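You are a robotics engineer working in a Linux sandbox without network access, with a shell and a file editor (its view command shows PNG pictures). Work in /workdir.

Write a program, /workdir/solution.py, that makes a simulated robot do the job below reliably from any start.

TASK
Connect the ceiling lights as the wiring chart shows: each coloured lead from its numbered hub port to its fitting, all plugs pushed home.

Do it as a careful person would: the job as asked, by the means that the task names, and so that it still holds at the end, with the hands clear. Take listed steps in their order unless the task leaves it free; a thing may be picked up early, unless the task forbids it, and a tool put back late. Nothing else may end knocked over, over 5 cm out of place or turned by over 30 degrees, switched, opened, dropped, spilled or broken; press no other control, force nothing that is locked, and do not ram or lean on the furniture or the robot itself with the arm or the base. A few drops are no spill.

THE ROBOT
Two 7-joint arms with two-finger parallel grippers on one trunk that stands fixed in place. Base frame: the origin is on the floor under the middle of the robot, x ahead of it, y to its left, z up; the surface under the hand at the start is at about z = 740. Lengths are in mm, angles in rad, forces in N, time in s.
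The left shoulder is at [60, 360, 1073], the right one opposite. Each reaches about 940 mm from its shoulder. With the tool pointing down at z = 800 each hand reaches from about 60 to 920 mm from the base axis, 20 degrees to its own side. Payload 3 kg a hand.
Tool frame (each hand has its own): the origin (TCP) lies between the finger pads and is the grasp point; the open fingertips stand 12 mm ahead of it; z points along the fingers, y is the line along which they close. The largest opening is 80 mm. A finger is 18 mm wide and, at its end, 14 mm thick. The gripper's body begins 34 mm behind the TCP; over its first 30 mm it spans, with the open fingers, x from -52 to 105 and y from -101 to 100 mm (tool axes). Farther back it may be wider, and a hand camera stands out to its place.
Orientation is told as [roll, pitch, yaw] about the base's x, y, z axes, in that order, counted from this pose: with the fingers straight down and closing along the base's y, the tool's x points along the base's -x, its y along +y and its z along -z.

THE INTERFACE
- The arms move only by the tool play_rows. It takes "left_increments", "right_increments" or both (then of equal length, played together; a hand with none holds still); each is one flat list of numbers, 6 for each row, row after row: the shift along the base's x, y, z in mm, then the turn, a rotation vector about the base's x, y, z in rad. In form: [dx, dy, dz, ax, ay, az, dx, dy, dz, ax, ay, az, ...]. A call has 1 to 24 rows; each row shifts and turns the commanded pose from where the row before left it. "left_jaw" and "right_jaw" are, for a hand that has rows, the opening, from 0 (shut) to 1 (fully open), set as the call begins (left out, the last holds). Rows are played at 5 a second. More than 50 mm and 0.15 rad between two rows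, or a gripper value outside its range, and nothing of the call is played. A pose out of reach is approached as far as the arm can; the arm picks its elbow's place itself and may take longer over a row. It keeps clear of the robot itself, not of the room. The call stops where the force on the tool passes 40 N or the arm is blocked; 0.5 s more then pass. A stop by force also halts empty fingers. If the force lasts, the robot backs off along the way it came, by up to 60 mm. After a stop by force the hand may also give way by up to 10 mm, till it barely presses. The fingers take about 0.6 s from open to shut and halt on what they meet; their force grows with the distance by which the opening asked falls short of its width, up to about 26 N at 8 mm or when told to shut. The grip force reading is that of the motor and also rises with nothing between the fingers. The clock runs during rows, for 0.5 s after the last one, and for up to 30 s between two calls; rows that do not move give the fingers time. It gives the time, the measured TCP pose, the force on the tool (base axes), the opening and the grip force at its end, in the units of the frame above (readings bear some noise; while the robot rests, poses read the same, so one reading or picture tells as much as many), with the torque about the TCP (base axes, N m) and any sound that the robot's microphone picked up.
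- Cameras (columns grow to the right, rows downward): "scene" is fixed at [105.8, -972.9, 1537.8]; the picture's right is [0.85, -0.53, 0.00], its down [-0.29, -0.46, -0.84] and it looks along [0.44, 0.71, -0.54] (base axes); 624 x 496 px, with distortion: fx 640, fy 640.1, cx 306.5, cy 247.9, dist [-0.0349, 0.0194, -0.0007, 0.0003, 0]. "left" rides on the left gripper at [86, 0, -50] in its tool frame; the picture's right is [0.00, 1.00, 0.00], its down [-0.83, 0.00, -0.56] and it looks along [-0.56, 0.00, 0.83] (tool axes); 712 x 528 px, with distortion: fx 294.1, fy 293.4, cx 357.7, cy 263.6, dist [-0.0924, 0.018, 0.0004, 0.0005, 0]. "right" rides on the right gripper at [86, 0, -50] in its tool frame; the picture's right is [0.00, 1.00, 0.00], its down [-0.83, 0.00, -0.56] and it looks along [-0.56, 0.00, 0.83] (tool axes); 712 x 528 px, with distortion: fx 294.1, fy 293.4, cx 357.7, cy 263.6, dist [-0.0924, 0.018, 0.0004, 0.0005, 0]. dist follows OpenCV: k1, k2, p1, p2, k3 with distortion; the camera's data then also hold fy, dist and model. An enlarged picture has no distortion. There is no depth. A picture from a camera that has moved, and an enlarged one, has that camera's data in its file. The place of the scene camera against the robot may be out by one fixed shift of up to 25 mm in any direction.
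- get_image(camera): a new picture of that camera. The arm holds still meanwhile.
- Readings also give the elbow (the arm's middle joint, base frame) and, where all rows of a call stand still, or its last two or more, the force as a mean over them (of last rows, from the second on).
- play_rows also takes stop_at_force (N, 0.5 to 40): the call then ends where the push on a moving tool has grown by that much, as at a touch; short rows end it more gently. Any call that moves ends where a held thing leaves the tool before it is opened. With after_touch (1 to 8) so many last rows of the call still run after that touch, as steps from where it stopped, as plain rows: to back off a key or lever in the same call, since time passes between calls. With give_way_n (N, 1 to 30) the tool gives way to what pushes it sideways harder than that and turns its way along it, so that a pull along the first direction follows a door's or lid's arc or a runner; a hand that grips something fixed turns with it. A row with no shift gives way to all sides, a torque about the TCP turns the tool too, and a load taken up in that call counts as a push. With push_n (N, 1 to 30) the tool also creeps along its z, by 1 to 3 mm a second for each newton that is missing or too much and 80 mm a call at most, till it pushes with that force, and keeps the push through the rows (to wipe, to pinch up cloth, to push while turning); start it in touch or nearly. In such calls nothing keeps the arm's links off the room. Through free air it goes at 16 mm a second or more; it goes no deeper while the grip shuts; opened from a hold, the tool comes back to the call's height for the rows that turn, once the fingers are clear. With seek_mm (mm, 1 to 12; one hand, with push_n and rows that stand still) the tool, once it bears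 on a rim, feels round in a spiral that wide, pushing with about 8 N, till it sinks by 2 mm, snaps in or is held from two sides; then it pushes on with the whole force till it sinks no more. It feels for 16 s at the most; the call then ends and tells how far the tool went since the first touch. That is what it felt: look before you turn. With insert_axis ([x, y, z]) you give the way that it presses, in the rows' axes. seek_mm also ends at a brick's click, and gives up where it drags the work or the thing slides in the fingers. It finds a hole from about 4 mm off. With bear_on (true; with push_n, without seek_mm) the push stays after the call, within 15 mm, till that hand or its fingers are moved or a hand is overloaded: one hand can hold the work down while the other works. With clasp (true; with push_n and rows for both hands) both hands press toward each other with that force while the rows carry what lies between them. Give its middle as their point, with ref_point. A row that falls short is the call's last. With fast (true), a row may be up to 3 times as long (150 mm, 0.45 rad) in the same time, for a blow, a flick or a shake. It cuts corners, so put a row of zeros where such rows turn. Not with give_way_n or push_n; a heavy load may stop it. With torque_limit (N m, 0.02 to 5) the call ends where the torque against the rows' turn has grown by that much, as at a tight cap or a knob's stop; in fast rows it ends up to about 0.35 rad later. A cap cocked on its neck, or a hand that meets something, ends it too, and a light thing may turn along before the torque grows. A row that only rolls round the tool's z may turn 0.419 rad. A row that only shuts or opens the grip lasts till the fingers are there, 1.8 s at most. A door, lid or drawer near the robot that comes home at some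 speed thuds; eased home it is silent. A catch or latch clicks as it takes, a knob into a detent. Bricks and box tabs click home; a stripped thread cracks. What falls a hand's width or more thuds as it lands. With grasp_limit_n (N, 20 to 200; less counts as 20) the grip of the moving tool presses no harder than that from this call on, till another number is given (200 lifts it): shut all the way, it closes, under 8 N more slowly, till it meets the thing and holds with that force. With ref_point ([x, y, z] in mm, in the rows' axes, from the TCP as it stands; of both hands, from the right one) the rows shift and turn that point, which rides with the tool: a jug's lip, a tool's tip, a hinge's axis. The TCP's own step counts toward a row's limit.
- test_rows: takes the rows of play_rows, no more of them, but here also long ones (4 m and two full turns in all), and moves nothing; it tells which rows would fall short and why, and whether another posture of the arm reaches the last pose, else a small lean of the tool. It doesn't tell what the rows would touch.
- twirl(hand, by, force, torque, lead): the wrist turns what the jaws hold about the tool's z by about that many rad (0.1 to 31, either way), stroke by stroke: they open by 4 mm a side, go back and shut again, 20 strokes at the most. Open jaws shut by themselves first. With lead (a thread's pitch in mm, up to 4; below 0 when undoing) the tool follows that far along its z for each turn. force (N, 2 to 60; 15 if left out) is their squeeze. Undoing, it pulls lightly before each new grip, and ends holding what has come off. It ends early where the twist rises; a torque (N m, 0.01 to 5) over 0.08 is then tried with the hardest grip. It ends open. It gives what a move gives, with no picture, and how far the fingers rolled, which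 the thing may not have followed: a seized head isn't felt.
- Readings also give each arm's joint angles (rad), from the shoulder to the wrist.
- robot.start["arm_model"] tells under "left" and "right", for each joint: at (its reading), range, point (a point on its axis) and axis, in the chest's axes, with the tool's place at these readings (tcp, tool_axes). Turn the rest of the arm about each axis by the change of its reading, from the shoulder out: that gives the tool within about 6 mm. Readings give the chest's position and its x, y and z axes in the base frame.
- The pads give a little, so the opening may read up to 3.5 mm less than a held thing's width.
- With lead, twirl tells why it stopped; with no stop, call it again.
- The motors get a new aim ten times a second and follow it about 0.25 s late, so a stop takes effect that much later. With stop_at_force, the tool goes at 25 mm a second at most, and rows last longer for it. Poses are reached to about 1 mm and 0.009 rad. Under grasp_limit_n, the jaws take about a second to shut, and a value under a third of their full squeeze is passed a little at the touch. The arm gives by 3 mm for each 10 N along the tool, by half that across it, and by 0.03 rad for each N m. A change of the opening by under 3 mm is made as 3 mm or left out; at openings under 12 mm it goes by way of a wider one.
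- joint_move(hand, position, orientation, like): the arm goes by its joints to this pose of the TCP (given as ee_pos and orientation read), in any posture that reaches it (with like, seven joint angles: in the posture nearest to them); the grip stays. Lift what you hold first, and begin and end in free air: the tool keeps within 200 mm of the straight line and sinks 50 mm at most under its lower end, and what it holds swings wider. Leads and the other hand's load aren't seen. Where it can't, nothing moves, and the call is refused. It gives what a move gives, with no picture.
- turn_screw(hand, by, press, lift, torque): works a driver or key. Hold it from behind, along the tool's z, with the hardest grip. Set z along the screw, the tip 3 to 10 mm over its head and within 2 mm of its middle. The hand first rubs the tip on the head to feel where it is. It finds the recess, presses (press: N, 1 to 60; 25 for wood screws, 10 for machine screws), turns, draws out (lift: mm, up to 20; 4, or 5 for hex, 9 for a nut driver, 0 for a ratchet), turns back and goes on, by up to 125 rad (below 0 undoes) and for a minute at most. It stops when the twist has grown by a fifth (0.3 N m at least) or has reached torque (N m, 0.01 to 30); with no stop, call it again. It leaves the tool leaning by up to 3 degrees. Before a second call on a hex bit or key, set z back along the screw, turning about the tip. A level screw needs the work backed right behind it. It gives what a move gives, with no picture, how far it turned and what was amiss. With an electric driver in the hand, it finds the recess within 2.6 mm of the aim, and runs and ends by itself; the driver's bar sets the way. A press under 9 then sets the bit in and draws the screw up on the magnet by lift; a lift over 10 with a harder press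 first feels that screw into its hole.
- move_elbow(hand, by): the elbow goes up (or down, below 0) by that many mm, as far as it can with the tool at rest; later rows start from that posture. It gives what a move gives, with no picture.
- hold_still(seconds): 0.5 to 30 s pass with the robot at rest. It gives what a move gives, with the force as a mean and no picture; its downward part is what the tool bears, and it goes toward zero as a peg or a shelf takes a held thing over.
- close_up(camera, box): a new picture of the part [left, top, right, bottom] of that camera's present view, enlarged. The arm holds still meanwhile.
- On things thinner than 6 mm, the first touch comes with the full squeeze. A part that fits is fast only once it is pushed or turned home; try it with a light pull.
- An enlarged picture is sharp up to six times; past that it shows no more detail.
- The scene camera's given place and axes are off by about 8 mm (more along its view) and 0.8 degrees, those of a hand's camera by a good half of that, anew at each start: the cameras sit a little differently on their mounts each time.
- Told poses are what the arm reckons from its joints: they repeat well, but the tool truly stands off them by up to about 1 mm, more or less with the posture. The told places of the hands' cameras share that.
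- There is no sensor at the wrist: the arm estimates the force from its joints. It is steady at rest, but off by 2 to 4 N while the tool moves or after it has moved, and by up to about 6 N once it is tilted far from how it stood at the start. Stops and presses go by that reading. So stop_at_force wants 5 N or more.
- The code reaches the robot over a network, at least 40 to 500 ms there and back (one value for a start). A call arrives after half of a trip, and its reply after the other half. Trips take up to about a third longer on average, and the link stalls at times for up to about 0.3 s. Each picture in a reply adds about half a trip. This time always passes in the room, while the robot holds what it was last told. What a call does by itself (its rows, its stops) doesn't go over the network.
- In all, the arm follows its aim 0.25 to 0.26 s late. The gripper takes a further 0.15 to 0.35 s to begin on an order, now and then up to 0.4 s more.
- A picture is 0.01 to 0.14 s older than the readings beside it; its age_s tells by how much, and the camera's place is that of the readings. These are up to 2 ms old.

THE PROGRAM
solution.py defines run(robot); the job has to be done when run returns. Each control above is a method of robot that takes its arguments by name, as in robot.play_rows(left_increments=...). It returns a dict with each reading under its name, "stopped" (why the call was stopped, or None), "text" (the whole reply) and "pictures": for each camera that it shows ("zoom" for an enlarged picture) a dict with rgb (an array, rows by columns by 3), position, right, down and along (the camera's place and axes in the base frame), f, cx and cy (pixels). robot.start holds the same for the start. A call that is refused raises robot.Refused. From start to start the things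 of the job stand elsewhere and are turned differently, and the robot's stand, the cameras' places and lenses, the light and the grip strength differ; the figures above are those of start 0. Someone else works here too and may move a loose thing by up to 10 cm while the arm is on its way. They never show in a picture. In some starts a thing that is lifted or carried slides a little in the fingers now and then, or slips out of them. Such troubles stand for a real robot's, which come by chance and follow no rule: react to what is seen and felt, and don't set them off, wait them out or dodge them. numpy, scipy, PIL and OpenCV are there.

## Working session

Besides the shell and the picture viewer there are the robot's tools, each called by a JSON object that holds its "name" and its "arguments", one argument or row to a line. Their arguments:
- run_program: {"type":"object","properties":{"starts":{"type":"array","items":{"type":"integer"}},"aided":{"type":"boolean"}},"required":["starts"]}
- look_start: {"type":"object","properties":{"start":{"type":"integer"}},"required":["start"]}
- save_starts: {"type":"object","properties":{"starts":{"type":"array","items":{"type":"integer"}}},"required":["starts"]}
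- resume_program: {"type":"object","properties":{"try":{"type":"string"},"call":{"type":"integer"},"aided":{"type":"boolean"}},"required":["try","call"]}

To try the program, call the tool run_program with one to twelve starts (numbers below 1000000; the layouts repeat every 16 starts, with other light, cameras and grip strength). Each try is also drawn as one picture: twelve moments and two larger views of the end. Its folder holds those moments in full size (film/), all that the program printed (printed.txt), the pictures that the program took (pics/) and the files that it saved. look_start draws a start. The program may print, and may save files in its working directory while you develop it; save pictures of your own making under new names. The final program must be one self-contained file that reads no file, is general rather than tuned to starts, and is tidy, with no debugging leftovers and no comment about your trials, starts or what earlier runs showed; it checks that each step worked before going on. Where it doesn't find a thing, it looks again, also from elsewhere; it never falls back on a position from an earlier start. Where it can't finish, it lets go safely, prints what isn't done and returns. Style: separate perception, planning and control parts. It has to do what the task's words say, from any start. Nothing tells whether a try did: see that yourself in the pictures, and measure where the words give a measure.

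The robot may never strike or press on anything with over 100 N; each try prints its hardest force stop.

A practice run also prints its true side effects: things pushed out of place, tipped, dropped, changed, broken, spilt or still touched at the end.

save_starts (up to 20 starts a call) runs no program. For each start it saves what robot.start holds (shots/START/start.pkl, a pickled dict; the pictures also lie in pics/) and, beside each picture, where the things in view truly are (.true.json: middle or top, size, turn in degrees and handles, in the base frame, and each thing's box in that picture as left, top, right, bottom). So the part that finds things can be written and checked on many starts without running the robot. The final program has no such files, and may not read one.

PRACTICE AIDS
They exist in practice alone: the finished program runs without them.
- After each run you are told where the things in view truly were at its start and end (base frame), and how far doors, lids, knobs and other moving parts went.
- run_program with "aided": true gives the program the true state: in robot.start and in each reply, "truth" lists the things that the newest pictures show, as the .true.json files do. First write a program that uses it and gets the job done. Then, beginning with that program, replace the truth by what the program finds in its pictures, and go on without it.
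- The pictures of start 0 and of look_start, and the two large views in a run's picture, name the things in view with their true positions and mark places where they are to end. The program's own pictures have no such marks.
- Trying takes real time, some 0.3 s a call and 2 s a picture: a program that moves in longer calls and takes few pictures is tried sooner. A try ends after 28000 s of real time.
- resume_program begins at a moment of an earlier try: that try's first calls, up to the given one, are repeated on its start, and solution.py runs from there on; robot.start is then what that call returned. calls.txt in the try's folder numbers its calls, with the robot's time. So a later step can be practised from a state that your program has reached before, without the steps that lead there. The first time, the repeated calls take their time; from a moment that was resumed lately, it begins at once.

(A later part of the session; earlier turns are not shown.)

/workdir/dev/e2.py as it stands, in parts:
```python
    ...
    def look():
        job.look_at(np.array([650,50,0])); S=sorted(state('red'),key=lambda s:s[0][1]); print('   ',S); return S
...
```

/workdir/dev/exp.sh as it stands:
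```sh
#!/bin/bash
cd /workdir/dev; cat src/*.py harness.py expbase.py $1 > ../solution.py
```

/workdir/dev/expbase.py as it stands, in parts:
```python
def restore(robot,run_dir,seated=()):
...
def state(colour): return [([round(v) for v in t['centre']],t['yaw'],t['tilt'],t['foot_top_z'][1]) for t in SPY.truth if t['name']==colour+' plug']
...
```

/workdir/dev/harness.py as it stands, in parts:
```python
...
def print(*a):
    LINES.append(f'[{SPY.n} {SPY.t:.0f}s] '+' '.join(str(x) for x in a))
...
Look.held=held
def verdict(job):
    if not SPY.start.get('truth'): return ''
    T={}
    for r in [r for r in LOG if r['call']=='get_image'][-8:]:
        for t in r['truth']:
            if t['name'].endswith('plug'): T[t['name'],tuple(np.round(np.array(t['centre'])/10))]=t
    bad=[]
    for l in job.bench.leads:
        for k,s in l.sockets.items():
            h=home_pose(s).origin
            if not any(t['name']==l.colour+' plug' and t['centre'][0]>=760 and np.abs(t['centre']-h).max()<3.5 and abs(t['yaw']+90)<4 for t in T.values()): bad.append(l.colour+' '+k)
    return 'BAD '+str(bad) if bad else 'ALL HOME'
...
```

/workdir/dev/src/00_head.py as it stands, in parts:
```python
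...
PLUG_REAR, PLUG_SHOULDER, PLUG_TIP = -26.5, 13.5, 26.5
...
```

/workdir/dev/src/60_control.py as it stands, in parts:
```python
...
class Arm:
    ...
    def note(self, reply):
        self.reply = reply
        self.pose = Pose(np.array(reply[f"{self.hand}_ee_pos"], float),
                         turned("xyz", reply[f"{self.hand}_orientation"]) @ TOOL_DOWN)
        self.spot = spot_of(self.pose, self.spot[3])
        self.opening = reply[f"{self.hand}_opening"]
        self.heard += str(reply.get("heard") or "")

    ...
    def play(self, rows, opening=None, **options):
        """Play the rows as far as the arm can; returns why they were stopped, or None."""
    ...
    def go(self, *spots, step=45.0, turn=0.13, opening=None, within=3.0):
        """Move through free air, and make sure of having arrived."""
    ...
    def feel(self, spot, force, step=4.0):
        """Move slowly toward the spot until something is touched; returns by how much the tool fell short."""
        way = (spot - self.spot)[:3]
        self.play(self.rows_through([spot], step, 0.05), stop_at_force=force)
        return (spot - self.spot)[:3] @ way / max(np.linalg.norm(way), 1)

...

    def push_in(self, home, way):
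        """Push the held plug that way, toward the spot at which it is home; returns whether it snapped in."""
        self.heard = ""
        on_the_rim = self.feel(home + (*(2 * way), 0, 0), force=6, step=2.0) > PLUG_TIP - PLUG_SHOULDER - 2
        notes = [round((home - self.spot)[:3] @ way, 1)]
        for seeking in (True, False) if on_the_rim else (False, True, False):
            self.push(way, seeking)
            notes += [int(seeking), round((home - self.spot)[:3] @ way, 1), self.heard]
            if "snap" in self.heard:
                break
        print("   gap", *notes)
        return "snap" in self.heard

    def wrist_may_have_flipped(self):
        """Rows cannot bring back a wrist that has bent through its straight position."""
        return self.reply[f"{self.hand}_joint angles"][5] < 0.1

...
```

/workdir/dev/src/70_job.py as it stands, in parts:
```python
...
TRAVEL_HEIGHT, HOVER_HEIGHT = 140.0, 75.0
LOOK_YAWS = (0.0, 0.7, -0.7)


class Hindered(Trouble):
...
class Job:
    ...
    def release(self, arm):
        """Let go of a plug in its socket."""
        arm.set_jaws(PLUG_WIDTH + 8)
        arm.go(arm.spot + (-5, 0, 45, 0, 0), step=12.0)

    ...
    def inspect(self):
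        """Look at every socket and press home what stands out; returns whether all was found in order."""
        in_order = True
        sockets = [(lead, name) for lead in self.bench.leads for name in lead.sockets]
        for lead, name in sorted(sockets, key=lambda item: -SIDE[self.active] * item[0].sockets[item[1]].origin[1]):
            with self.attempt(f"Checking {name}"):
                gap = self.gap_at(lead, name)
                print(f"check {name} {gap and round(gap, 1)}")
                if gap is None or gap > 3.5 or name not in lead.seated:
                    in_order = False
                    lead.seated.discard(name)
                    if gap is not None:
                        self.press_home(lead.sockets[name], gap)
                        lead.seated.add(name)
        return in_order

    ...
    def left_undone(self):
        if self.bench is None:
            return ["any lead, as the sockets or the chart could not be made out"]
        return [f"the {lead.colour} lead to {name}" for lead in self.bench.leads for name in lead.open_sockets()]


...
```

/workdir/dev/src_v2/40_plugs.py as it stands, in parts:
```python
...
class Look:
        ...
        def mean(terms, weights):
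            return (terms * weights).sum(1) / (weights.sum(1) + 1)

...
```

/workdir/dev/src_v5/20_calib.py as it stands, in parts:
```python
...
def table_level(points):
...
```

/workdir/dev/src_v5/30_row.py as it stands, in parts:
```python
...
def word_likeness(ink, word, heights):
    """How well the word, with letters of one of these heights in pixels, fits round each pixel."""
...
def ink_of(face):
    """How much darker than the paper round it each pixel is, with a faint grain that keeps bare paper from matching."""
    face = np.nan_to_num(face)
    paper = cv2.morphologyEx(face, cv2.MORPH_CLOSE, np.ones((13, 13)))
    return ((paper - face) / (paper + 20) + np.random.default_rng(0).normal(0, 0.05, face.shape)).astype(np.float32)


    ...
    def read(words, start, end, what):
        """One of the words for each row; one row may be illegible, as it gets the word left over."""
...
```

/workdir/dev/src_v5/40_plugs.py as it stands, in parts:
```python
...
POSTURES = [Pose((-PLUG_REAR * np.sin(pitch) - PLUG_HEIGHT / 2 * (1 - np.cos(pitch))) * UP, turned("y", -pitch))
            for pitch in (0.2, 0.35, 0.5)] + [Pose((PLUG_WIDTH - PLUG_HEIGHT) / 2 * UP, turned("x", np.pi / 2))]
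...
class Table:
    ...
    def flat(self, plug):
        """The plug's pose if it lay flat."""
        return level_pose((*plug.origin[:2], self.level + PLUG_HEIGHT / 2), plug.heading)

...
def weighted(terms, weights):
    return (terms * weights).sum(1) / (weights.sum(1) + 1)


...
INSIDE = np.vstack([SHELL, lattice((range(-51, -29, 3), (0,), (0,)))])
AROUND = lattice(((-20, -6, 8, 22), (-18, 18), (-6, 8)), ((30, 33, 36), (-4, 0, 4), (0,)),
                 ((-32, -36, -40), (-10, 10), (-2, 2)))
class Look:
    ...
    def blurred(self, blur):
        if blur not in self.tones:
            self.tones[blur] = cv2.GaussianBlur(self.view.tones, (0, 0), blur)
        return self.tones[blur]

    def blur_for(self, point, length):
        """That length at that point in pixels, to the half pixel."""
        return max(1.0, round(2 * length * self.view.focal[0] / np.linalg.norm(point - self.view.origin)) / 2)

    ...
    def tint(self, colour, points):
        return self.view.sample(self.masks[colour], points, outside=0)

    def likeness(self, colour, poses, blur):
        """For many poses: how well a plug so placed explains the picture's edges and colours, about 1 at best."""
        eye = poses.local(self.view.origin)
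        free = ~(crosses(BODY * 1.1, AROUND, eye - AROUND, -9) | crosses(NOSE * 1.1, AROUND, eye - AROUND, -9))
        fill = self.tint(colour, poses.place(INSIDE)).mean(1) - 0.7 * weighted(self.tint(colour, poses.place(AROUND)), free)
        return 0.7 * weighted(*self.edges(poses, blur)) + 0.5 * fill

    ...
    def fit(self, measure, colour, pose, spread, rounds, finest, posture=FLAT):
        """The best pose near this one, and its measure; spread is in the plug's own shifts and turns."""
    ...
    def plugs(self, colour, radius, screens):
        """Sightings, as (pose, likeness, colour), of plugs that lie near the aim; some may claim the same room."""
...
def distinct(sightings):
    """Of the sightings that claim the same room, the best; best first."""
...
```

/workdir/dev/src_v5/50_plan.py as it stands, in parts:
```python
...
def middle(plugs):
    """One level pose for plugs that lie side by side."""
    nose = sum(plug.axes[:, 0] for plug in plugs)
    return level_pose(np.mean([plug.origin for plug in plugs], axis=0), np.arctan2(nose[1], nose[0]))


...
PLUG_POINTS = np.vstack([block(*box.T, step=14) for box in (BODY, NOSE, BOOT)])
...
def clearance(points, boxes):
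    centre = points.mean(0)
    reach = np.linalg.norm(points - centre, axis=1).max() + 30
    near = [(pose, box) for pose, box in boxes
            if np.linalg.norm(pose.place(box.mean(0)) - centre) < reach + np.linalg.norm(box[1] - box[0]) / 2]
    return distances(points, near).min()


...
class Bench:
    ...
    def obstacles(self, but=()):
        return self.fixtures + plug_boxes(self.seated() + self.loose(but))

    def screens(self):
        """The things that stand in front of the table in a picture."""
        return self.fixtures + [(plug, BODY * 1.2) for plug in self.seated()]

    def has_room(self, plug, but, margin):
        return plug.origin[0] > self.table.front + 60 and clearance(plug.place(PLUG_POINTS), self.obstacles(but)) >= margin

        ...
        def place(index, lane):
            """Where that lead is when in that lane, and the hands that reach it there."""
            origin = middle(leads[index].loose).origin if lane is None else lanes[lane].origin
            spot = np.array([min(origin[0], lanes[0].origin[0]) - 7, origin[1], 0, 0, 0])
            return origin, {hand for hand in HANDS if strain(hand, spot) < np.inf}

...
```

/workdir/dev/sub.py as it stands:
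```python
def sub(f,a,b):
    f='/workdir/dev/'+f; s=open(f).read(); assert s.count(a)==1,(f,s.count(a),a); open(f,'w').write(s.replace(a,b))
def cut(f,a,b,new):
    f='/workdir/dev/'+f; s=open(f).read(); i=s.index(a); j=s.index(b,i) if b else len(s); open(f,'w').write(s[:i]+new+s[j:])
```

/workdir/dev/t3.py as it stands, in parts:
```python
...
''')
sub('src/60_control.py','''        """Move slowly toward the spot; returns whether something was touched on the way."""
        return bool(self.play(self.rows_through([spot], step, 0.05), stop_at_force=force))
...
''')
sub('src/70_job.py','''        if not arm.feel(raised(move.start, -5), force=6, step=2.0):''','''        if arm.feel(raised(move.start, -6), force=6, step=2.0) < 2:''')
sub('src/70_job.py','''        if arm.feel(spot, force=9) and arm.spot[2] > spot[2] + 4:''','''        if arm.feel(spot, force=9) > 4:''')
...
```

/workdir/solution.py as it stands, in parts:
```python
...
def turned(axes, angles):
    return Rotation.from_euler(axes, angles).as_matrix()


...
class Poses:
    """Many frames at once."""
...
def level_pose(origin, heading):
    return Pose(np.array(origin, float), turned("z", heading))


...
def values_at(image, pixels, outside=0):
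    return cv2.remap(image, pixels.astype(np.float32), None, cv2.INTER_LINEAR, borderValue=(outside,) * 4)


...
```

```bash
cd /workdir; dev/sl.sh 029_start43 | tr '[' '\n' | tail -32 | tr '\n' '[' | cut -c1-1200; echo; python dev/showlog.py runs/029_start43 355-366 | cut -c1-200; cat dev/src/40_plugs.py
```

```text
245] gap 6.2 0 -1.6 snap [252] insert blue port 3 [656.23, -128.28, 760.19, 3.91, -0.45] [265] gap 7.4 0 -1.9 snap [272] free black [648.59, -221.6, 771.47, 0.0, 0.0] [ 0. 26.] [281] insert black port 4 [643.39, -201.7, 760.19, 3.14, -0.45] [294] gap 4.0 0 -2.1 snap [301] insert black the black downlight [700.29, -258.77, 760.19, 2.54, -0.45] [315] gap 9.8 1 -1.8 snap [321] free white [649.23, 121.6, 771.47, 0.0, 0.0] [ 0. -26.] [331] insert white port 1 [642.35, 103.29, 760.19, -3.22, -0.45] [344] gap 13.3 1 -0.1 snap [350] insert white the white downlight [660.07, 183.02, 760.19, -2.88, -0.45] [363] gap 14.2 1 1.5 snap [369] check the exit sign -0.4 [371] check the white downlight -1.3 [373] check port 1 -0.7 [375] check port 2 -1.3 [378] check port 3 -0.4 [380] check port 4 -1.7 [382] check the black downlight -1.7 [384] check the presence sensor -1.0 [388] All leads are connected. [388] ALL HOME [

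355 807.3 play {'left_jaw': np.float64(0.49)} [658.5, 185.8, 797.8] [-0.004, 0.455, -2.885] F [-1.2, 0.4, 0.1] 39.6 0.1   
356 810.0 play {'stop_at_force': 9} [658.7, 184.1, 760.8] [0.002, 0.449, -2.876] F [1.7, 2.5, 4.4] 39.6 0.1   
357 811.4 play {'left_jaw': 0.0} [659.1, 185.1, 760.9] [-0.001, 0.45, -2.88] F [-0.2, 3.1, 4.5] 27.4 35.7   
358 812.9 play {} [658.3, 184.2, 804.7] [0.002, 0.449, -2.876] F [0.7, 1.5, 0.0] 27.4 36.0   
359 814.8 play {} [701.4, 132.4, 781.9] [-0.003, 0.445, 3.138] F [-0.1, 1.7, -0.9] 27.4 35.4   
360 img [('whi', [761, 28, 770], -90.0, 90), ('whi', [718, 131, 770], -91.0, 90), ('red', [761, -24, 770], -91.0, 90), ('red', [761, 247, 770], -89.0, 91), ('blu', [761, -347, 770], -90.0, 90), ('blu'
361 817.2 play {} [727.8, 132.2, 781.5] [0.003, 0.45, -3.142] F [-0.6, 1.0, 0.5] 27.4 36.4   
362 818.8 play {'stop_at_force': 6} [732.1, 131.7, 781.5] [0.003, 0.45, -3.142] F [-1.4, 1.1, 0.6] 27.4 35.8 stopped in row 5 (left hand): the force on the tool changed by as much as was asked; the co
363 824.1 play {'push_n': 20, 'seek_mm': 5} [744.8, 133.2, 783.0] [-0.003, 0.422, -3.136] F [-2.3, 1.0, 0.5] 27.4 35.9 stopped in row 10 (left hand): it sank and bears again, or is held from two sides
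364 825.9 play {'left_jaw': 0.45} [744.8, 133.2, 783.0] [-0.004, 0.423, -3.138] F [-0.7, 1.5, 1.1] 36.2 0.1   
365 827.4 play {} [740.3, 133.8, 826.6] [-0.004, 0.423, -3.138] F [-0.6, 1.0, 1.2] 36.2 0.0   
366 828.6 play {} [739.8, 133.3, 881.2] [0.003, 0.426, -3.135] F [-0.6, 0.4, 0.5] 36.2 0.1   
# ======================================================================
# Perception: the table and the plugs
# ======================================================================

BODY = np.array([(PLUG_REAR, -PLUG_WIDTH / 2, -PLUG_HEIGHT / 2), (PLUG_SHOULDER, PLUG_WIDTH / 2, PLUG_HEIGHT / 2)])
NOSE = np.array([(PLUG_SHOULDER, -11.0, -5.0), (PLUG_TIP, 11.0, 5.0)])
BOOT = np.array([(PLUG_REAR - 13, -6.0, -6.0), (PLUG_REAR, 6.0, 6.0)])
SURE, SURELY_HELD = 0.66, 1.2  # likenesses from which a plug counts as seen, on the table and in the fingers

# The ways a plug can lie, from its pose when flat: a kinked cable may lift its nose or roll it on its side.
FLAT = level_pose((0, 0, 0), 0)
POSTURES = [Pose((-PLUG_REAR * np.sin(pitch) - PLUG_HEIGHT / 2 * (1 - np.cos(pitch))) * UP, turned("y", -pitch))
            for pitch in (0.2, 0.35, 0.5)] + [Pose((PLUG_WIDTH - PLUG_HEIGHT) / 2 * UP, turned("x", np.pi / 2))]


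def is_on_its_side(plug):
    return plug.axes[2, 2] < 0.5


@dataclass
class Table:
    level: float
    front: float
    back: float

    def flat(self, plug):
        """The plug's pose if it lay flat."""
        return level_pose((*plug.origin[:2], self.level + PLUG_HEIGHT / 2), plug.heading)

    def sheet(self, step, aim, radius):
        """Points of the top near the aim."""
        return grid(np.arange(max(self.front, aim[0] - radius), min(self.back, aim[0] + radius), step),
                    np.arange(aim[1] - radius, aim[1] + radius, step), [self.level])[:, :, 0]


def find_table(views, level, face):
    """The strip of table on which leads may lie, from the edge nearest the robot."""
    sheet = grid(np.arange(face - 400, face - 140, 2), np.arange(-400, 400, 8), [level])[:, :, 0]
    tops = [view.sample(view.tones, sheet) for view in views]
    steps = np.concatenate([np.linalg.norm(top[2:] - top[:-2], axis=2) for top in tops], axis=1)
    return Table(level, sheet[1 + np.median(np.nan_to_num(steps), axis=1).argmax(), 0, 0], face + 90)


def ramp(value, zero, one):
    return np.clip((value - zero) / (one - zero), 0, 1)


def weighted(terms, weights):
    return (terms * weights).sum(1) / (weights.sum(1) + 1)


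def crosses(box, start, way, near):
    """Whether the lines start + t * way meet the box at some t above near."""
    enter, leave = near, np.inf
    for axis in range(3):
        rate = 1 / (way[..., axis] + np.float32(1e-6))
        first, second = ((np.float32(side) - start[..., axis]) * rate for side in box[:, axis])
        enter, leave = np.maximum(enter, np.minimum(first, second)), np.minimum(leave, np.maximum(first, second))
    return leave > enter


def plug_edges():
    """Points on the plug's rounded edges, with each edge's direction and the normals of its two faces."""
    edges = []
    for box, axis, ends in itertools.product((BODY, NOSE), range(3), itertools.product((0, 1), repeat=2)):
        others = [k for k in range(3) if k != axis]
        normals = np.eye(3)[others] * (2 * np.array(ends) - 1)[:, None]
        if box is NOSE and normals[0, 0] < 0:
            continue
        corner = np.zeros(3)
        corner[others] = box[ends, others]
        low, high = box[0, axis] + 3, box[1, axis] - 3
        for place in np.linspace(low, high, 2 + int((high - low) / 6)):
            edges.append([corner + place * np.eye(3)[axis] - 0.45 * normals.sum(0), np.eye(3)[axis], *normals])
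    return np.array(edges, np.float32).transpose(1, 0, 2)


EDGES = plug_edges()
SHELL = lattice(((-23, -12, 0, 10), (-11, 0, 11), (7,)), ((-23, 10), (-11, 11), (-4,)), ((17, 21, 24), (-9, -7, 7, 9), (3,)))
INSIDE = np.vstack([SHELL, lattice((range(-51, -29, 3), (0,), (0,)))])
AROUND = lattice(((-20, -6, 8, 22), (-18, 18), (-6, 8)), ((30, 33, 36), (-4, 0, 4), (0,)),
                 ((-32, -36, -40), (-10, 10), (-2, 2)))


class Look:
    """A view of the table round an aim, prepared for finding plugs in it."""

    def __init__(self, view, table, aim):
        self.view, self.table, self.aim = view, table, aim
        self.clear = view.unhidden()
        self.tones = {}
        red, green, blue = self.blurred(1.0).transpose(2, 0, 1)
        light, warmth = (red + green + blue) / 3, red - blue
        top = view.sample(np.where(self.clear, light, np.nan), table.sheet(4, aim, 300)[:55])
        if np.isfinite(top).sum() < 50:
            raise Trouble("the table is not in view")
        light -= np.nanmedian(top)
        self.masks = {"white": ramp(abs(warmth), 0.2, 0.1) * ramp(light, 0.1, 0.55),
                      "black": ramp(warmth, 0.08, 0) * ramp(warmth, -0.3, -0.18) * ramp(light, 0.75, 0.45),
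                      "red": ramp((red - green) * np.exp(light), 0.22, 0.4),
                      "blue": ramp(-warmth * np.exp(light), 0.16, 0.35)}

    def blurred(self, blur):
        if blur not in self.tones:
            self.tones[blur] = cv2.GaussianBlur(self.view.tones, (0, 0), blur)
        return self.tones[blur]

    def blur_for(self, point, length):
        """That length at that point in pixels, to the half pixel."""
        return max(1.0, round(2 * length * self.view.focal[0] / np.linalg.norm(point - self.view.origin)) / 2)

    def edges(self, poses, blur):
        """For many poses: how strongly the picture shows each edge point, and whether that point is in sight."""
        eye = poses.local(self.view.origin)
        points, ways, *normals = EDGES
        seen = np.maximum(*(((eye - points) * normal).sum(2) for normal in normals)) > 0
        for core in (BODY - [(-1.2,), (1.2,)], NOSE - [(-1.2,), (1.2,)], BOOT):
            seen &= ~crosses(core, points, eye - points, 0)
        here = self.view.project(poses.place(points))
        aside = (self.view.project(poses.place(points + ways)) - here)[..., ::-1] * (1, -1)
        aside *= blur / (np.linalg.norm(aside, axis=2, keepdims=True) + 1e-6)
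        step = np.linalg.norm(values_at(self.blurred(blur), here + aside) - values_at(self.blurred(blur), here - aside), axis=2)
        return step / (step + 0.25), seen

    def tint(self, colour, points):
        return self.view.sample(self.masks[colour], points, outside=0)

    def likeness(self, colour, poses, blur):
        """For many poses: how well a plug so placed explains the picture's edges and colours, about 1 at best."""
        eye = poses.local(self.view.origin)
        free = ~(crosses(BODY * 1.1, AROUND, eye - AROUND, -9) | crosses(NOSE * 1.1, AROUND, eye - AROUND, -9))
        fill = self.tint(colour, poses.place(INSIDE)).mean(1) - 0.7 * weighted(self.tint(colour, poses.place(AROUND)), free)
        return 0.7 * weighted(*self.edges(poses, blur)) + 0.5 * fill

    def held_likeness(self, colour, poses, blur):
        """The like for a plug between the fingers, where every further edge in sight counts in favour."""
        strength, seen = self.edges(poses, blur)
        ahead = AROUND[AROUND[:, 0] > 5]
        fill = self.tint(colour, poses.place(SHELL)).mean(1) - 0.7 * self.tint(colour, poses.place(ahead)).mean(1)
        return ((strength - 0.15) * seen).sum(1) / 32 + fill

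    def seated_likeness(self, colour, poses, blur):
        """The like for a plug whose nose is hidden in a socket."""
        strength, seen = self.edges(poses, blur)
        outer, behind = INSIDE[INSIDE[:, 0] < PLUG_SHOULDER], AROUND[AROUND[:, 0] < PLUG_REAR - 8]
        fill = self.tint(colour, poses.place(outer)).mean(1) - 0.7 * self.tint(colour, poses.place(behind)).mean(1)
        return 0.7 * weighted(strength, seen & (EDGES[0, :, 0] < PLUG_SHOULDER - 2)) + 0.5 * fill

    def fit(self, measure, colour, pose, spread, rounds, finest, posture=FLAT):
        """The best pose near this one, and its measure; spread is in the plug's own shifts and turns."""
        random, best, spread = np.random.default_rng(0), np.zeros(6), np.array(spread, float)
        for k in range(rounds):
            tries = best + random.normal(size=(160, 6)) * spread
            tries[0] = best
            poses = Poses(pose.place(tries[:, :3]), pose.axes @ Rotation.from_rotvec(tries[:, 3:]).as_matrix()) @ posture
            scores = measure(colour, poses, self.blur_for(pose.origin, 1.6 if k < rounds / 2 else finest))
            elite = tries[np.argsort(-scores)[:14]]
            best, spread = elite.mean(0), 0.25 * spread + 0.75 * elite.std(0)
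        return Pose(poses.origins[scores.argmax()], poses.axes[scores.argmax()]), scores.max()

    def refit(self, colour, pose):
        """The pose of the plug that lies near that one, and its likeness.  It is flat unless plainly seen not to be."""
        spread = (2.5, 2.5, 0, 0, 0, 0.12)
        flat, score = self.fit(self.likeness, colour, self.table.flat(pose), spread, 7, 0.8)
        if score > SURE - 0.12 and np.linalg.norm(flat.origin - self.aim) < 120:
            other, better = max((self.fit(self.likeness, colour, flat, spread, 7, 0.8, posture) for posture in POSTURES),
                                key=lambda item: item[1])
            if better - 0.03 > score:
                return other, better - 0.03
        return flat, score

    def held(self, colour, pose):
        """The pose of a plug in the fingers, which may have slid or tipped away from that one, and its likeness."""
        fits = []
        for _ in range(3):
            for pitch, rise in itertools.product((0, -0.3, 0.3), (0, -5, 6)):
                start = pose @ Pose((rise - 13 * pitch) * UP, turned("y", pitch))
                fits.append(self.fit(self.held_likeness, colour, start, (2.5, 0.6, 2.5, 0, 0.1, 0), 12, 0.4))
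            before, (pose, score) = pose, max(fits, key=lambda item: item[1])
            if np.linalg.norm(pose.origin - before.origin) < 4:
                break
        return pose, score

    def gap(self, colour, home):
        """How far the plug stands out from that pose in its socket; None if none is seen there."""
        pose, score = max((self.fit(self.seated_likeness, colour, home @ level_pose((-out, 0, 0), 0), (2, 1, 0, 0, 0, 0), 7, 0.8)
                           for out in (0, 5, 10)), key=lambda item: item[1])
        return -(home.inverse() @ pose).origin[0] if score > SURE else None

    def sees(self, points, screens):
        """Whether none of the (pose, corners) boxes hides each point."""
        return ~np.any([crosses(box, pose.inverse().place(points), (self.view.origin - points) @ pose.axes, 0)
                        for pose, box in screens], axis=0)

    def plugs(self, colour, radius, screens):
        """Sightings, as (pose, likeness, colour), of plugs that lie near the aim; some may claim the same room."""
        sheet = self.table.sheet(2, self.aim, radius) + (PLUG_HEIGHT - 4) * UP
        mask = np.nan_to_num(self.view.sample(np.where(self.clear, self.masks[colour], 0), sheet))
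        seeds = sheet[::2, ::2][(cv2.blur(mask, (10, 10)) > 0.6)[::2, ::2] & (cv2.blur(mask, (50, 50)) < 0.7)[::2, ::2]]
        seeds = seeds[self.sees(seeds, screens)] - (PLUG_HEIGHT / 2 - 4) * UP
        if not len(seeds):
            return []
        headings = np.arange(0, 2 * np.pi, np.pi / 10)
        places = np.array([seeds + 5 * along(heading) for heading in headings])
        scores = np.array([self.likeness(colour, Poses(origins, turned("z", heading)[None]), self.blur_for(self.aim, 2.2))
                           for origins, heading in zip(places, headings)])
        found = []
        while len(found) < 14 and scores.max() > 0.42:
            turn, seed = np.unravel_index(scores.argmax(), scores.shape)
            found.append(self.refit(colour, level_pose(places[turn, seed], headings[turn])))
            if found[-1][1] > SURE:
                found.append(self.refit(colour, found[-1][0] @ level_pose((-7, 0, 0), np.pi)))
            scores[np.ix_(abs(wrapped(headings - headings[turn])) < 0.8,
                          np.linalg.norm(seeds - seeds[seed], axis=1) < 16)] = 0
        return [(pose, score, colour) for pose, score in found
                if score > SURE and self.sees(pose.place((-6, 0, PLUG_HEIGHT / 2)), screens)]


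def distinct(sightings):
    """Of the sightings that claim the same room, the best; best first."""
    kept = []
    for sighting in sorted(sightings, key=lambda item: -item[1]):
        if not any((abs((other.inverse() @ sighting[0]).place(SHELL)[:, :2]) < (22, 11)).all(1).any()
                   for other, _, _ in kept):
            kept.append(sighting)
    return kept
```

```bash
cd /workdir/dev; cat > e.py <<'E'
def experiment(robot):
    names=['port 1','port 2','port 3','port 4','the white downlight','the exit sign','the presence sensor','the black downlight']
    job,L=restore(robot,'029_start43',names)
    job.active='left'; arm=job.arms['left']; arm.spot[3]=-3.14; arm.note(robot.start)
    arm.go(arm.spot+(0,1.2,1.2,0,0),within=0.8)
    arm.feel(arm.spot+(20,0,0,0,0),force=6,step=2.0); print(arm.spot.round(1),arm.heard)
    if arm.spot[0]<737:
        arm.play(np.zeros((10,6)),insert_axis=[1,0,0],push_n=8,seek_mm=5); print(arm.spot.round(1),arm.heard)
    job.release(arm)
    print('inspect',job.inspect(),state('white'))
    print('inspect',job.inspect(),state('white'))
    print(job.left_undone())
E
./exp.sh e.py
```

```text
(no output)
```

{"name": "resume_program", "arguments": {
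  "try": "029_start43",
  "call": 361,
  "aided": true
}}

```text
start 43: the program ran to its end; ended at 910 s after 53 calls; force stops 0; side effects: none; picture: runs/035_start43/film.png
truly, at the start (base frame, mm): white lead middle [708.0, -300.0, 744.0]; white plug middle [664.0, -152.0, 749.0], turned 27.0 degrees; white plug middle [613.0, -179.0, 749.0], turned 27.0 degrees; red lead middle [744.0, -567.0, 744.0]; red plug middle [626.0, -468.0, 749.0], turned 61.0 degrees; red plug middle [597.0, -518.0, 749.0], turned 61.0 degrees; blue lead middle [837.0, 400.0, 744.0]; blue plug middle [684.0, 401.0, 749.0], turned 100.0 degrees; blue plug middle [694.0, 344.0, 749.0], turned 100.0 degrees; black lead middle [687.0, 241.0, 744.0]; black plug middle [685.0, 107.0, 749.0], turned 169.0 degrees; black plug middle [742.0, 96.0, 749.0], turned 169.0 degrees
truly, at the end (base frame, mm): white lead middle [612.0, 72.0, 753.0]; white plug middle [761.0, 28.0, 770.0], turned -90.0 degrees; white plug middle [761.0, 132.0, 770.0], turned -90.0 degrees; red lead middle [625.0, 113.0, 757.0]; red plug middle [761.0, -24.0, 770.0], turned -91.0 degrees; red plug middle [761.0, 247.0, 770.0], turned -89.0 degrees; blue lead middle [627.0, -212.0, 758.0]; blue plug middle [761.0, -347.0, 770.0], turned -90.0 degrees; blue plug middle [761.0, -76.0, 770.0], turned -90.0 degrees; black lead middle [618.0, -209.0, 754.0]; black plug middle [761.0, -232.0, 770.0], turned -90.0 degrees; black plug middle [761.0, -128.0, 770.0], turned -90.0 degrees; wiring chart middle [971.0, 24.0, 873.0], turned -90.0 degrees
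[2 820s] [ 7.337e+02  1.336e+02  7.817e+02 -3.100e+00 -5.000e-01] 
[3 830s] [ 7.405e+02  1.323e+02  7.819e+02 -3.100e+00 -4.000e-01] 
[9 841s] check the exit sign 0.2
[11 843s] check the white downlight 3.6
[25 872s] check port 1 -0.8
[27 874s] check port 2 -1.2
[30 882s] check port 3 -0.5
[32 884s] check port 4 -1.4
[34 886s] check the black downlight -1.5
[36 888s] check the presence sensor -1.1
[36 888s] inspect False [([761, 28, 770], -90.0, 90, 779.0), ([761, 132, 770], -90.0, 90, 779.0)]
[38 890s] check the presence sensor -1.3
[40 892s] check the black downlight -1.3
[42 894s] check port 4 -1.3
[44 896s] check port 3 -0.5
[46 898s] check port 2 -0.2
[48 900s] check port 1 -0.2
[51 908s] check the white downlight -0.9
[53 910s] check the exit sign -0.4
[53 910s] inspect True [([761, 28, 770], -90.0, 90, 779.0), ([761, 132, 770], -90.0, 90, 779.0)]
[53 910s] []
```

```bash
cd /workdir; python dev/showlog.py runs/035_start43 11-11 | cut -c1-200; grep -h "check" runs/02[4-9]*/lines.txt runs/030*/lines.txt | awk '{print $NF}' | sort -n | awk '{a[NR]=$1} END{print NR; for(i=1;i<=6;i++) printf "%s ",a[i]; printf "... %s ... ", a[int(NR/2)]; for(i=NR-14;i<=NR;i++) printf "%s ",a[i]; print ""}'; cat dev/src/20_calib.py dev/src/30_row.py
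```

```text
11 img [('whi', [761, 28, 770], -90.0, 90), ('whi', [757, 132, 770], -89.0, 89), ('red', [761, -24, 770], -91.0, 90), ('red', [761, 247, 770], -89.0, 91), ('blu', [761, -347, 770], -90.0, 90), ('blu',
136
-3.6 -3.5 -3.4 -3.1 -2.8 -2.5 ... -1.0 ... -0.0 -0.0 0.0 0.1 0.2 0.2 0.3 0.4 0.4 0.5 0.7 0.8 0.8 1.0 1.3 
# ======================================================================
# Perception: the cameras and the table's level
# ======================================================================

def calibrate(pictures):
    """The mount error of one hand's camera, from features shared by its pictures, and those features' places."""
    views = [View(picture) for picture in pictures]
    sift = cv2.SIFT_create(contrastThreshold=0.01, enable_precise_upscale=True)
    features = []
    for view in views:
        keys, codes = sift.detectAndCompute(cv2.cvtColor(view.rgb, cv2.COLOR_RGB2GRAY),
                                            view.unhidden().astype(np.uint8))
        features.append((view.local_rays([key.pt for key in keys]), codes))
    which, rays = [], []
    for a, b in itertools.combinations(range(len(views)), 2):
        for best, second in cv2.BFMatcher().knnMatch(features[a][1], features[b][1], k=2):
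            if best.distance < 0.75 * second.distance:
                which.append((a, b))
                rays.append((features[a][0][best.queryIdx], features[b][0][best.trainIdx]))
    if len(which) < 50:
        raise Trouble("the pictures have too little in common")
    origins = np.array([view.origin for view in views])[np.array(which)]
    axes = np.array([view.axes for view in views])[np.array(which)]
    rays = np.array(rays)

    def meet(mount):
        """For each pair of rays: the miss in pixels, the two ranges and the meeting point."""
        start = origins + axes @ mount[3:]
        way = np.einsum("npij,npj->npi", axes, rays @ Rotation.from_rotvec(mount[:3]).as_matrix().T)
        base, normal = start[:, 1] - start[:, 0], np.cross(way[:, 0], way[:, 1])
        size = np.linalg.norm(normal, axis=1) + 1e-9
        ranges = np.einsum("npi,ni->np", np.cross(base[:, None], way[:, ::-1]), normal) / size[:, None] ** 2
        miss = (normal * base).sum(1) / size / np.linalg.norm(ranges, axis=1) * views[0].focal[0]
        return miss, ranges, start[:, 0] + way[:, 0] * ranges[:, :1]

    mount = np.zeros(6)
    miss, ranges, _ = meet(mount)
    sound = (abs(miss) < 10) & (ranges.min(1) > 80) & (ranges.max(1) < 900)
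    origins, axes, rays = origins[sound], axes[sound], rays[sound]
    usual = np.array([0.008] * 3 + [3.0] * 3)
    for scale in (2.0, 0.5):
        mount = least_squares(lambda m: np.r_[meet(m)[0], 0.3 * m / usual], mount,
                              loss="cauchy", f_scale=scale, x_scale=usual).x
    miss, _, points = meet(mount)
    return mount, points[abs(miss) < 1]


def colour_cast(pictures):
    """The cast of one hand's camera, from the grey of the gripper at the foot of its pictures."""
    greys = np.vstack([View(picture).tones[-12:, 200:-200].reshape(-1, 3) for picture in pictures])
    return np.median(greys - greys.mean(1, keepdims=True), axis=0)


def table_level(points):
    heights = points[abs(points[:, 2] - NOMINAL_TABLE) < 25, 2]
    if len(heights) < 10:
        return NOMINAL_TABLE
    crowded = heights[(abs(heights - heights[:, None]) < 1.5).sum(1).argmax()]
    return float(np.median(heights[abs(heights - crowded) < 3]))


# ======================================================================
# Perception: sockets, labels and the wiring chart
# ======================================================================

COLOURS = ("white", "red", "blue", "black")
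PORTS = ("1", "2", "3", "4")
# For each fitting: the label over its socket and the first word of its name on the chart.
FITTINGS = {"exit sign": ("EXIT", "EXIT"), "presence sensor": ("SENSOR", "PRESENCE"),
            "white downlight": ("LED 9 W", "WHITE"), "black downlight": ("LED 9 W", "BLACK")}


def brightness(view):
    return np.where(view.unhidden(), view.rgb.max(2).astype(np.float32), np.nan)


def face_sheet(pose, wide, low, high, step):
    """Points of an upright face round the pose's origin, laid out as a picture seen from the front."""
    z, y = np.meshgrid(np.arange(high, low - step / 2, -step), np.arange(wide, -wide - step / 2, -step),
                       indexing="ij")
    return pose.place(np.stack([0 * y, y, z], -1))


def socket_likeness(view, image, pose, wide, high, step):
    """How much each point of the face looks like a socket: a dark slot, or a light rim on a dark box."""
    pattern = face_sheet(level_pose((0, 0, 0), 0), 16, -9, 9, step)
    edge = np.maximum(abs(pattern[..., 1]) - SOCKET_WIDTH / 2, abs(pattern[..., 2]) - SOCKET_HEIGHT / 2)
    face = view.sample(image, face_sheet(pose, wide + 16, -high - 9, high + 9, step))
    seen = np.isfinite(face)
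    face = np.where(seen, face, 0)
    likeness = np.maximum(*(cv2.matchTemplate(face, shape.astype(np.float32), cv2.TM_CCOEFF_NORMED) for shape in
                            (np.tanh(edge + 0.3), np.exp(-(edge - 0.3) ** 2) + 0.2 * (edge > 0))))
    whole = cv2.matchTemplate(seen.astype(np.float32), np.ones(edge.shape, np.float32), cv2.TM_CCORR) > edge.size - 1
    return np.where(whole, likeness, 0), whole


def sharpness(view, points):
    """Weight of a view for points on a face that looks toward the robot: more when near and square on."""
    way = points - view.origin
    return (np.maximum(way[..., 0], 0) * 200 ** 2 / np.linalg.norm(way, axis=-1) ** 3) ** 2


def find_sockets(views, table):
    """The sockets and a few runners-up, as (pose, likeness), with x into the socket."""
    images = [brightness(view) for view in views]

    def swept(pose, wide, high, step):
        sheet = face_sheet(pose, wide, -high, high, step)
        total, weights = 0, 0.1
        for view, image in zip(views, images):
            likeness, whole = socket_likeness(view, image, pose, wide, high, step)
            weight = whole * sharpness(view, sheet)
            total = total + weight * cv2.GaussianBlur(cv2.dilate(likeness, np.ones((3, 3))), (3, 3), 0)
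            weights = weights + weight
        return total / weights, sheet

    def peaks(layers, count):
        scores, points = (np.concatenate([layer[k].reshape((-1,) + layer[k].shape[2:]) for layer in layers])
                          for k in (0, 1))
        for _ in range(count):
            best = scores.argmax()
            yield scores[best], points[best]
            scores[abs(points[:, 1] - points[best, 1]) < 40] = -1

    level = table + SOCKET_LEVEL
    rough = [point for _, point in peaks([swept(level_pose((x, 0, level), 0), 510, 1.5, 1.5)
                                          for x in np.arange(660, 880, 3)], 5)]
    slope = np.median([(a[0] - b[0]) / (a[1] - b[1]) for a, b in itertools.combinations(rough, 2)])
    face = np.median([point[0] - slope * point[1] for point in rough])
    found = list(peaks([swept(level_pose((face + shift, 0, level), -slope), 510, 3, 0.75)
                        for shift in np.arange(-6, 6.1)], len(PORTS) + len(FITTINGS) + 2))
    plain = np.array([point for score, point in found if score > 0.55])
    if len(plain) < 6:
        raise Trouble("the sockets cannot be seen")
    slope, face = np.polyfit(plain[:, 1], plain[:, 0], 1)
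    return [(level_pose((face + slope * y, y, np.median(plain[:, 2])), -slope), score) for score, (_, y, _) in found]


def word_likeness(ink, word, heights):
    """How well the word, with letters of one of these heights in pixels, fits round each pixel."""
    sheet = Image.new("L", (60 * len(word) + 40, 100))
    ImageDraw.Draw(sheet).text((20, 15), word, 255, ImageFont.load_default(60), stroke_width=2)
    left, top, right, bottom = sheet.getbbox()
    letters = np.array(sheet.crop((left - 14, top - 10, right + 14, bottom + 10)), np.float32)
    best = np.full(ink.shape, -1.0)
    for height, stretch in itertools.product(heights, (0.92, 0.96, 1.0, 1.04, 1.08, 1.12)):
        scale = height / (bottom - top)
        shape = cv2.resize(letters, None, fx=scale * stretch, fy=scale, interpolation=cv2.INTER_AREA)
        if shape.shape[0] <= ink.shape[0] and shape.shape[1] <= ink.shape[1]:
            fit = cv2.matchTemplate(*(cv2.GaussianBlur(image, (0, 0), height / 14) for image in (ink, shape)),
                                    cv2.TM_CCOEFF_NORMED)
            part = best[shape.shape[0] // 2:, shape.shape[1] // 2:][:fit.shape[0], :fit.shape[1]]
            np.maximum(part, fit, out=part)
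    return best


def ink_of(face):
    """How much darker than the paper round it each pixel is, with a faint grain that keeps bare paper from matching."""
    face = np.nan_to_num(face)
    paper = cv2.morphologyEx(face, cv2.MORPH_CLOSE, np.ones((13, 13)))
    return ((paper - face) / (paper + 20) + np.random.default_rng(0).normal(0, 0.05, face.shape)).astype(np.float32)


def name_sockets(views, found):
    """The sockets by name, from the label over each; the black downlight's label is light on dark."""
    labels = {port: (port, (28, 31, 34)) for port in PORTS}
    labels.update({name: (label, (18, 19.5, 21)) for name, (label, _) in FITTINGS.items()})
    scores = []
    for pose, likeness in found:
        seen = (view.sample(brightness(view), face_sheet(pose, 36, 5, 34, 0.5))
                for view in sorted(views, key=lambda view: -sharpness(view, pose.origin)))
        faces = list(itertools.islice((face for face in seen if np.isfinite(face).all()), 2))
        scores.append([likeness + max((word_likeness(ink_of(255 - face if name == "black downlight" else face), *label).max()
                                       for face in faces), default=0) for name, label in labels.items()])
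    rows, columns = linear_sum_assignment(scores, maximize=True)
    if np.array(scores)[rows, columns].min() < 1.2:
        raise Trouble("the labels on the boxes cannot be read")
    return {list(labels)[column]: found[row][0] for row, column in zip(rows, columns)}


def find_chart(points, face, table):
    """Pose of the board behind the boxes (x into it, z up its slope), from the features that lie on it."""
    points = points[(points[:, 0] > face + 70) & (points[:, 0] < face + 400) & (points[:, 2] > table + 40)]
    if len(points) < 20:
        raise Trouble("the wiring chart cannot be seen")
    trios = points[np.random.default_rng(0).integers(len(points), size=(300, 3))]
    normals = np.cross(trios[:, 1] - trios[:, 0], trios[:, 2] - trios[:, 0])
    near = abs(((points[:, None] - trios[:, 0]) * normals).sum(2)) < 5 * np.linalg.norm(normals, axis=1)
    points = points[near[:, near.sum(0).argmax()]]
    normal = np.linalg.svd(points - points.mean(0), full_matrices=False)[2][2]
    normal *= np.sign(normal[0])
    axes = turned("yz", [-np.arcsin(normal[2]), np.arctan2(normal[1], normal[0])])
    return Pose(axes @ np.percentile(points @ axes, [2, 98], axis=0).mean(0), axes)


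def read_chart(view, board):
    """For each colour of lead, its port and its fitting.  The chart's rows are the ports, from the top."""
    step = 0.7
    ink = ink_of(view.sample(view.rgb.max(2).astype(np.float32), face_sheet(board, 270, -190, 190, step)))
    heights = np.arange(10, 15.1, 0.7) / step
    likeness, rows = word_likeness(ink, "LEAD", heights), []
    for _ in PORTS:
        row, column = np.unravel_index(likeness.argmax(), likeness.shape)
        rows.append((row, column))
        likeness[max(row - 30, 0):row + 30] = -1

    def read(words, start, end, what):
        """One of the words for each row; one row may be illegible, as it gets the word left over."""
        windows = [ink[max(row - 24, 0):row + 24, max(column + round(start / step), 0):column + round(end / step)]
                   for row, column in sorted(rows)]
        scores = np.array([[word_likeness(window, word, heights).max() if window.size else -1
                            for word in words.values()] for window in windows])
        chosen = linear_sum_assignment(scores, maximize=True)
        if np.sort(scores[chosen])[1] < 0.6:
            raise Trouble(f"{what} cannot be read")
        return [list(words)[column] for column in chosen[1]]

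    colours = read({colour: colour.upper() for colour in COLOURS}, -105, -15, "the chart's leads")
    fittings = read({name: word for name, (_, word) in FITTINGS.items()}, 50, 200, "the chart's fittings")
    return dict(zip(colours, zip(PORTS, fittings)))
```

```bash
cd /workdir/dev; python - <<'E'
from sub import *
import re
cut('src/60_control.py','    def push_in(self, home, way):','    def wrist_may_have_flipped','''    def push_in(self, home, way):
        """Push the held plug that way, toward the spot at which it is home; returns whether it snapped in."""
        self.heard = ""
        on_the_rim = self.feel(home + (*(2 * way), 0, 0), force=6, step=2.0) > PLUG_TIP - PLUG_SHOULDER - 2
        for seeking in (True, False) if on_the_rim else (False, True, False):
            self.push(way, seeking)
            if "snap" in self.heard:
                return True
        return False

''')
s=open('src/70_job.py').read()
s,n=re.subn(r'\n +print\((f"(carry|gather|bring|loosen|insert|free|check) .*|"   no snap")\)','',s); print(n)
open('src/70_job.py','w').write(s)
sub('src/70_job.py','gap > 3.5','gap > HOME_GAP')
sub('src/70_job.py','LOOK_YAWS = (0.0, 0.7, -0.7)\n','LOOK_YAWS = (0.0, 0.7, -0.7)\nHOME_GAP = 2.5  # a plug that seems to stand out farther is pushed again\n')
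sub('src/20_calib.py','def table_level(points):\n','def table_level(points):\n    """The height at which most features lie; the stated height if the top is too plain to show any."""\n')
sub('harness.py','def verdict(job):','''def spy_on(cls,name,before=None,after=None):
    f=getattr(cls,name)
    def g(self,*a,**k):
        if before: print(before(self,*a,**k))
        out=f(self,*a,**k)
        if after: print(after(self,out,*a,**k))
        return out
    setattr(cls,name,g)
def mv(m): return f'{m[0].start.round(1).tolist()} {(m[0].end-m[0].start)[:2].round()}' if m else 'none'
spy_on(Job,'slide',lambda s,l,m:f'slide {l.colour} {mv(m)}')
spy_on(Job,'carry',lambda s,l,p,m:f'carry {l.colour} x{len(p)} {mv(m)}')
spy_on(Job,'insert',lambda s,l,p,n,m:f'insert {l.colour} {n} {mv(m)}')
spy_on(Job,'press_home',lambda s,k,g:f'PRESS {g:.1f}')
spy_on(Job,'gap_at',None,lambda s,o,l,n:f'check {n} {o and round(o,1)}')
spy_on(Arm,'unwind',lambda s,p:'UNWIND')
_push_in=Arm.push_in; _push=Arm.push; NOTES=[]; HOME=[]
def push(self,way,seeking=False):
    if HOME: NOTES.append(round((HOME[0]-self.spot)[:3]@way,1)); NOTES.append('sk' if seeking else 'st')
    _push(self,way,seeking)
def push_in(self,home,way):
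    HOME[:]=[home]; NOTES.clear(); ok=_push_in(self,home,way); HOME.clear()
    print('   gap',*NOTES,round((home-self.spot)[:3]@way,1),'snap' if ok else 'NOSNAP'); return ok
Arm.push=push; Arm.push_in=push_in
def verdict(job):''')
E
grep -n "print(" src/*.py; awk 'length>120{print FILENAME":"FNR": "$0}' src/*.py
```

```text
8
src/70_job.py:80:            print(f"{what}: {trouble}")
src/70_job.py:386:        print("Not connected: " + "; ".join(undone) if undone else "All leads are connected.")
src/30_row.py:112:         scores.append([likeness + max((word_likeness(ink_of(255 - face if name == "black downlight" else face), *label).max()
src/40_plugs.py:79: SHELL = lattice(((-23, -12, 0, 10), (-11, 0, 11), (7,)), ((-23, 10), (-11, 11), (-4,)), ((17, 21, 24), (-9, -7, 7, 9), (3,)))
src/40_plugs.py:122:         step = np.linalg.norm(values_at(self.blurred(blur), here + aside) - values_at(self.blurred(blur), here - aside), axis=2)
src/40_plugs.py:132:         fill = self.tint(colour, poses.place(INSIDE)).mean(1) - 0.7 * weighted(self.tint(colour, poses.place(AROUND)), free)
src/40_plugs.py:155:             poses = Poses(pose.place(tries[:, :3]), pose.axes @ Rotation.from_rotvec(tries[:, 3:]).as_matrix()) @ posture
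src/40_plugs.py:166:             other, better = max((self.fit(self.likeness, colour, flat, spread, 7, 0.8, posture) for posture in POSTURES),
src/40_plugs.py:186:         pose, score = max((self.fit(self.seated_likeness, colour, home @ level_pose((-out, 0, 0), 0), (2, 1, 0, 0, 0, 0), 7, 0.8)
src/40_plugs.py:205:         scores = np.array([self.likeness(colour, Poses(origins, turned("z", heading)[None]), self.blur_for(self.aim, 2.2))
src/50_plan.py:63:         return max(self.loose, key=lambda plug: side * plug.origin @ middle(self.loose).axes[:, 1] + 400 * low * plug.pitch)
src/50_plan.py:231:         return plug.origin[0] > self.table.front + 60 and clearance(plug.place(PLUG_POINTS), self.obstacles(but)) >= margin
src/50_plan.py:369:             if any(np.linalg.norm(there.origin - end) < 22 for _, end in lead.slid) or not self.has_room(there, [moved], 5):
src/50_plan.py:384:         centres = [self.table.flat(plug).origin + side * apart / 2 * pair.axes[:, 1] for plug, side in zip(plugs, (1, -1))]
src/70_job.py:125:         sightings = distinct([sighting for lead in leads for sighting in look.plugs(lead.colour, radius, self.bench.screens())])
```

```bash
cd /workdir/dev; python - <<'E'
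from sub import *
sub('src/30_row.py','''        scores.append([likeness + max((word_likeness(ink_of(255 - face if name == "black downlight" else face), *label).max()
                                       for face in faces), default=0) for name, label in labels.items()])
''','''        inks = {name: [ink_of(255 - face if name == "black downlight" else face) for face in faces] for name in labels}
        scores.append([likeness + max((word_likeness(ink, *label).max() for ink in inks[name]), default=0)
                       for name, label in labels.items()])
''')
sub('src/40_plugs.py','''(-4,)), ((17, 21, 24),''','''(-4,)),
                ((17, 21, 24),''')
sub('src/40_plugs.py','''        step = np.linalg.norm(values_at(self.blurred(blur), here + aside) - values_at(self.blurred(blur), here - aside), axis=2)
''','''        tones = self.blurred(blur)
        step = np.linalg.norm(values_at(tones, here + aside) - values_at(tones, here - aside), axis=2)
''')
sub('src/40_plugs.py','''        fill = self.tint(colour, poses.place(INSIDE)).mean(1) - 0.7 * weighted(self.tint(colour, poses.place(AROUND)), free)
''','''        spill = weighted(self.tint(colour, poses.place(AROUND)), free)
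        fill = self.tint(colour, poses.place(INSIDE)).mean(1) - 0.7 * spill
''')
sub('src/40_plugs.py','''            poses = Poses(pose.place(tries[:, :3]), pose.axes @ Rotation.from_rotvec(tries[:, 3:]).as_matrix()) @ posture
''','''            turns = Rotation.from_rotvec(tries[:, 3:]).as_matrix()
            poses = Poses(pose.place(tries[:, :3]), pose.axes @ turns) @ posture
''')
sub('src/40_plugs.py','''            other, better = max((self.fit(self.likeness, colour, flat, spread, 7, 0.8, posture) for posture in POSTURES),
                                key=lambda item: item[1])
''','''            other, better = best_fit(self.fit(self.likeness, colour, flat, spread, 7, 0.8, posture)
                                     for posture in POSTURES)
''')
sub('src/40_plugs.py','''pose, max(fits, key=lambda item: item[1])''','''pose, best_fit(fits)''')
sub('src/40_plugs.py','''        pose, score = max((self.fit(self.seated_likeness, colour, home @ level_pose((-out, 0, 0), 0), (2, 1, 0, 0, 0, 0), 7, 0.8)
                           for out in (0, 5, 10)), key=lambda item: item[1])
''','''        starts = (home @ level_pose((-out, 0, 0), 0) for out in (0, 5, 10))
        pose, score = best_fit(self.fit(self.seated_likeness, colour, start, (2, 1, 0, 0, 0, 0), 7, 0.8)
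                               for start in starts)
''')
sub('src/40_plugs.py','''def crosses(box,''','''def best_fit(fits):
    return max(fits, key=lambda fit: fit[1])


def crosses(box,''')
sub('src/40_plugs.py','''        scores = np.array([self.likeness(colour, Poses(origins, turned("z", heading)[None]), self.blur_for(self.aim, 2.2))
''','''        blur = self.blur_for(self.aim, 2.2)
        scores = np.array([self.likeness(colour, Poses(origins, turned("z", heading)[None]), blur)
''')
sub('src/50_plan.py','''        return max(self.loose, key=lambda plug: side * plug.origin @ middle(self.loose).axes[:, 1] + 400 * low * plug.pitch)
''','''        across = middle(self.loose).axes[:, 1]
        return max(self.loose, key=lambda plug: side * plug.origin @ across + 400 * low * plug.pitch)
''')
sub('src/50_plan.py','''        return plug.origin[0] > self.table.front + 60 and clearance(plug.place(PLUG_POINTS), self.obstacles(but)) >= margin
''','''        return (plug.origin[0] > self.table.front + 60
                and clearance(plug.place(PLUG_POINTS), self.obstacles(but)) >= margin)
''')
sub('src/50_plan.py','''            if any(np.linalg.norm(there.origin - end) < 22 for _, end in lead.slid) or not self.has_room(there, [moved], 5):
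''','''            tried = any(np.linalg.norm(there.origin - end) < 22 for _, end in lead.slid)
            if tried or not self.has_room(there, [moved], 5):
''')
sub('src/50_plan.py','''        centres = [self.table.flat(plug).origin + side * apart / 2 * pair.axes[:, 1] for plug, side in zip(plugs, (1, -1))]
''','''        centres = [self.table.flat(plug).origin + side * apart / 2 * pair.axes[:, 1]
                   for plug, side in zip(plugs, (1, -1))]
''')
sub('src/70_job.py','''        sightings = distinct([sighting for lead in leads for sighting in look.plugs(lead.colour, radius, self.bench.screens())])
''','''        screens = self.bench.screens()
        sightings = distinct([sighting for lead in leads for sighting in look.plugs(lead.colour, radius, screens)])
''')
E
awk 'length>120{print FILENAME":"FNR": "$0}' src/*.py; ./build.sh; python -c "import ast;ast.parse(open('/workdir/solution.py').read())"
```

```text
1644 solution.py
```

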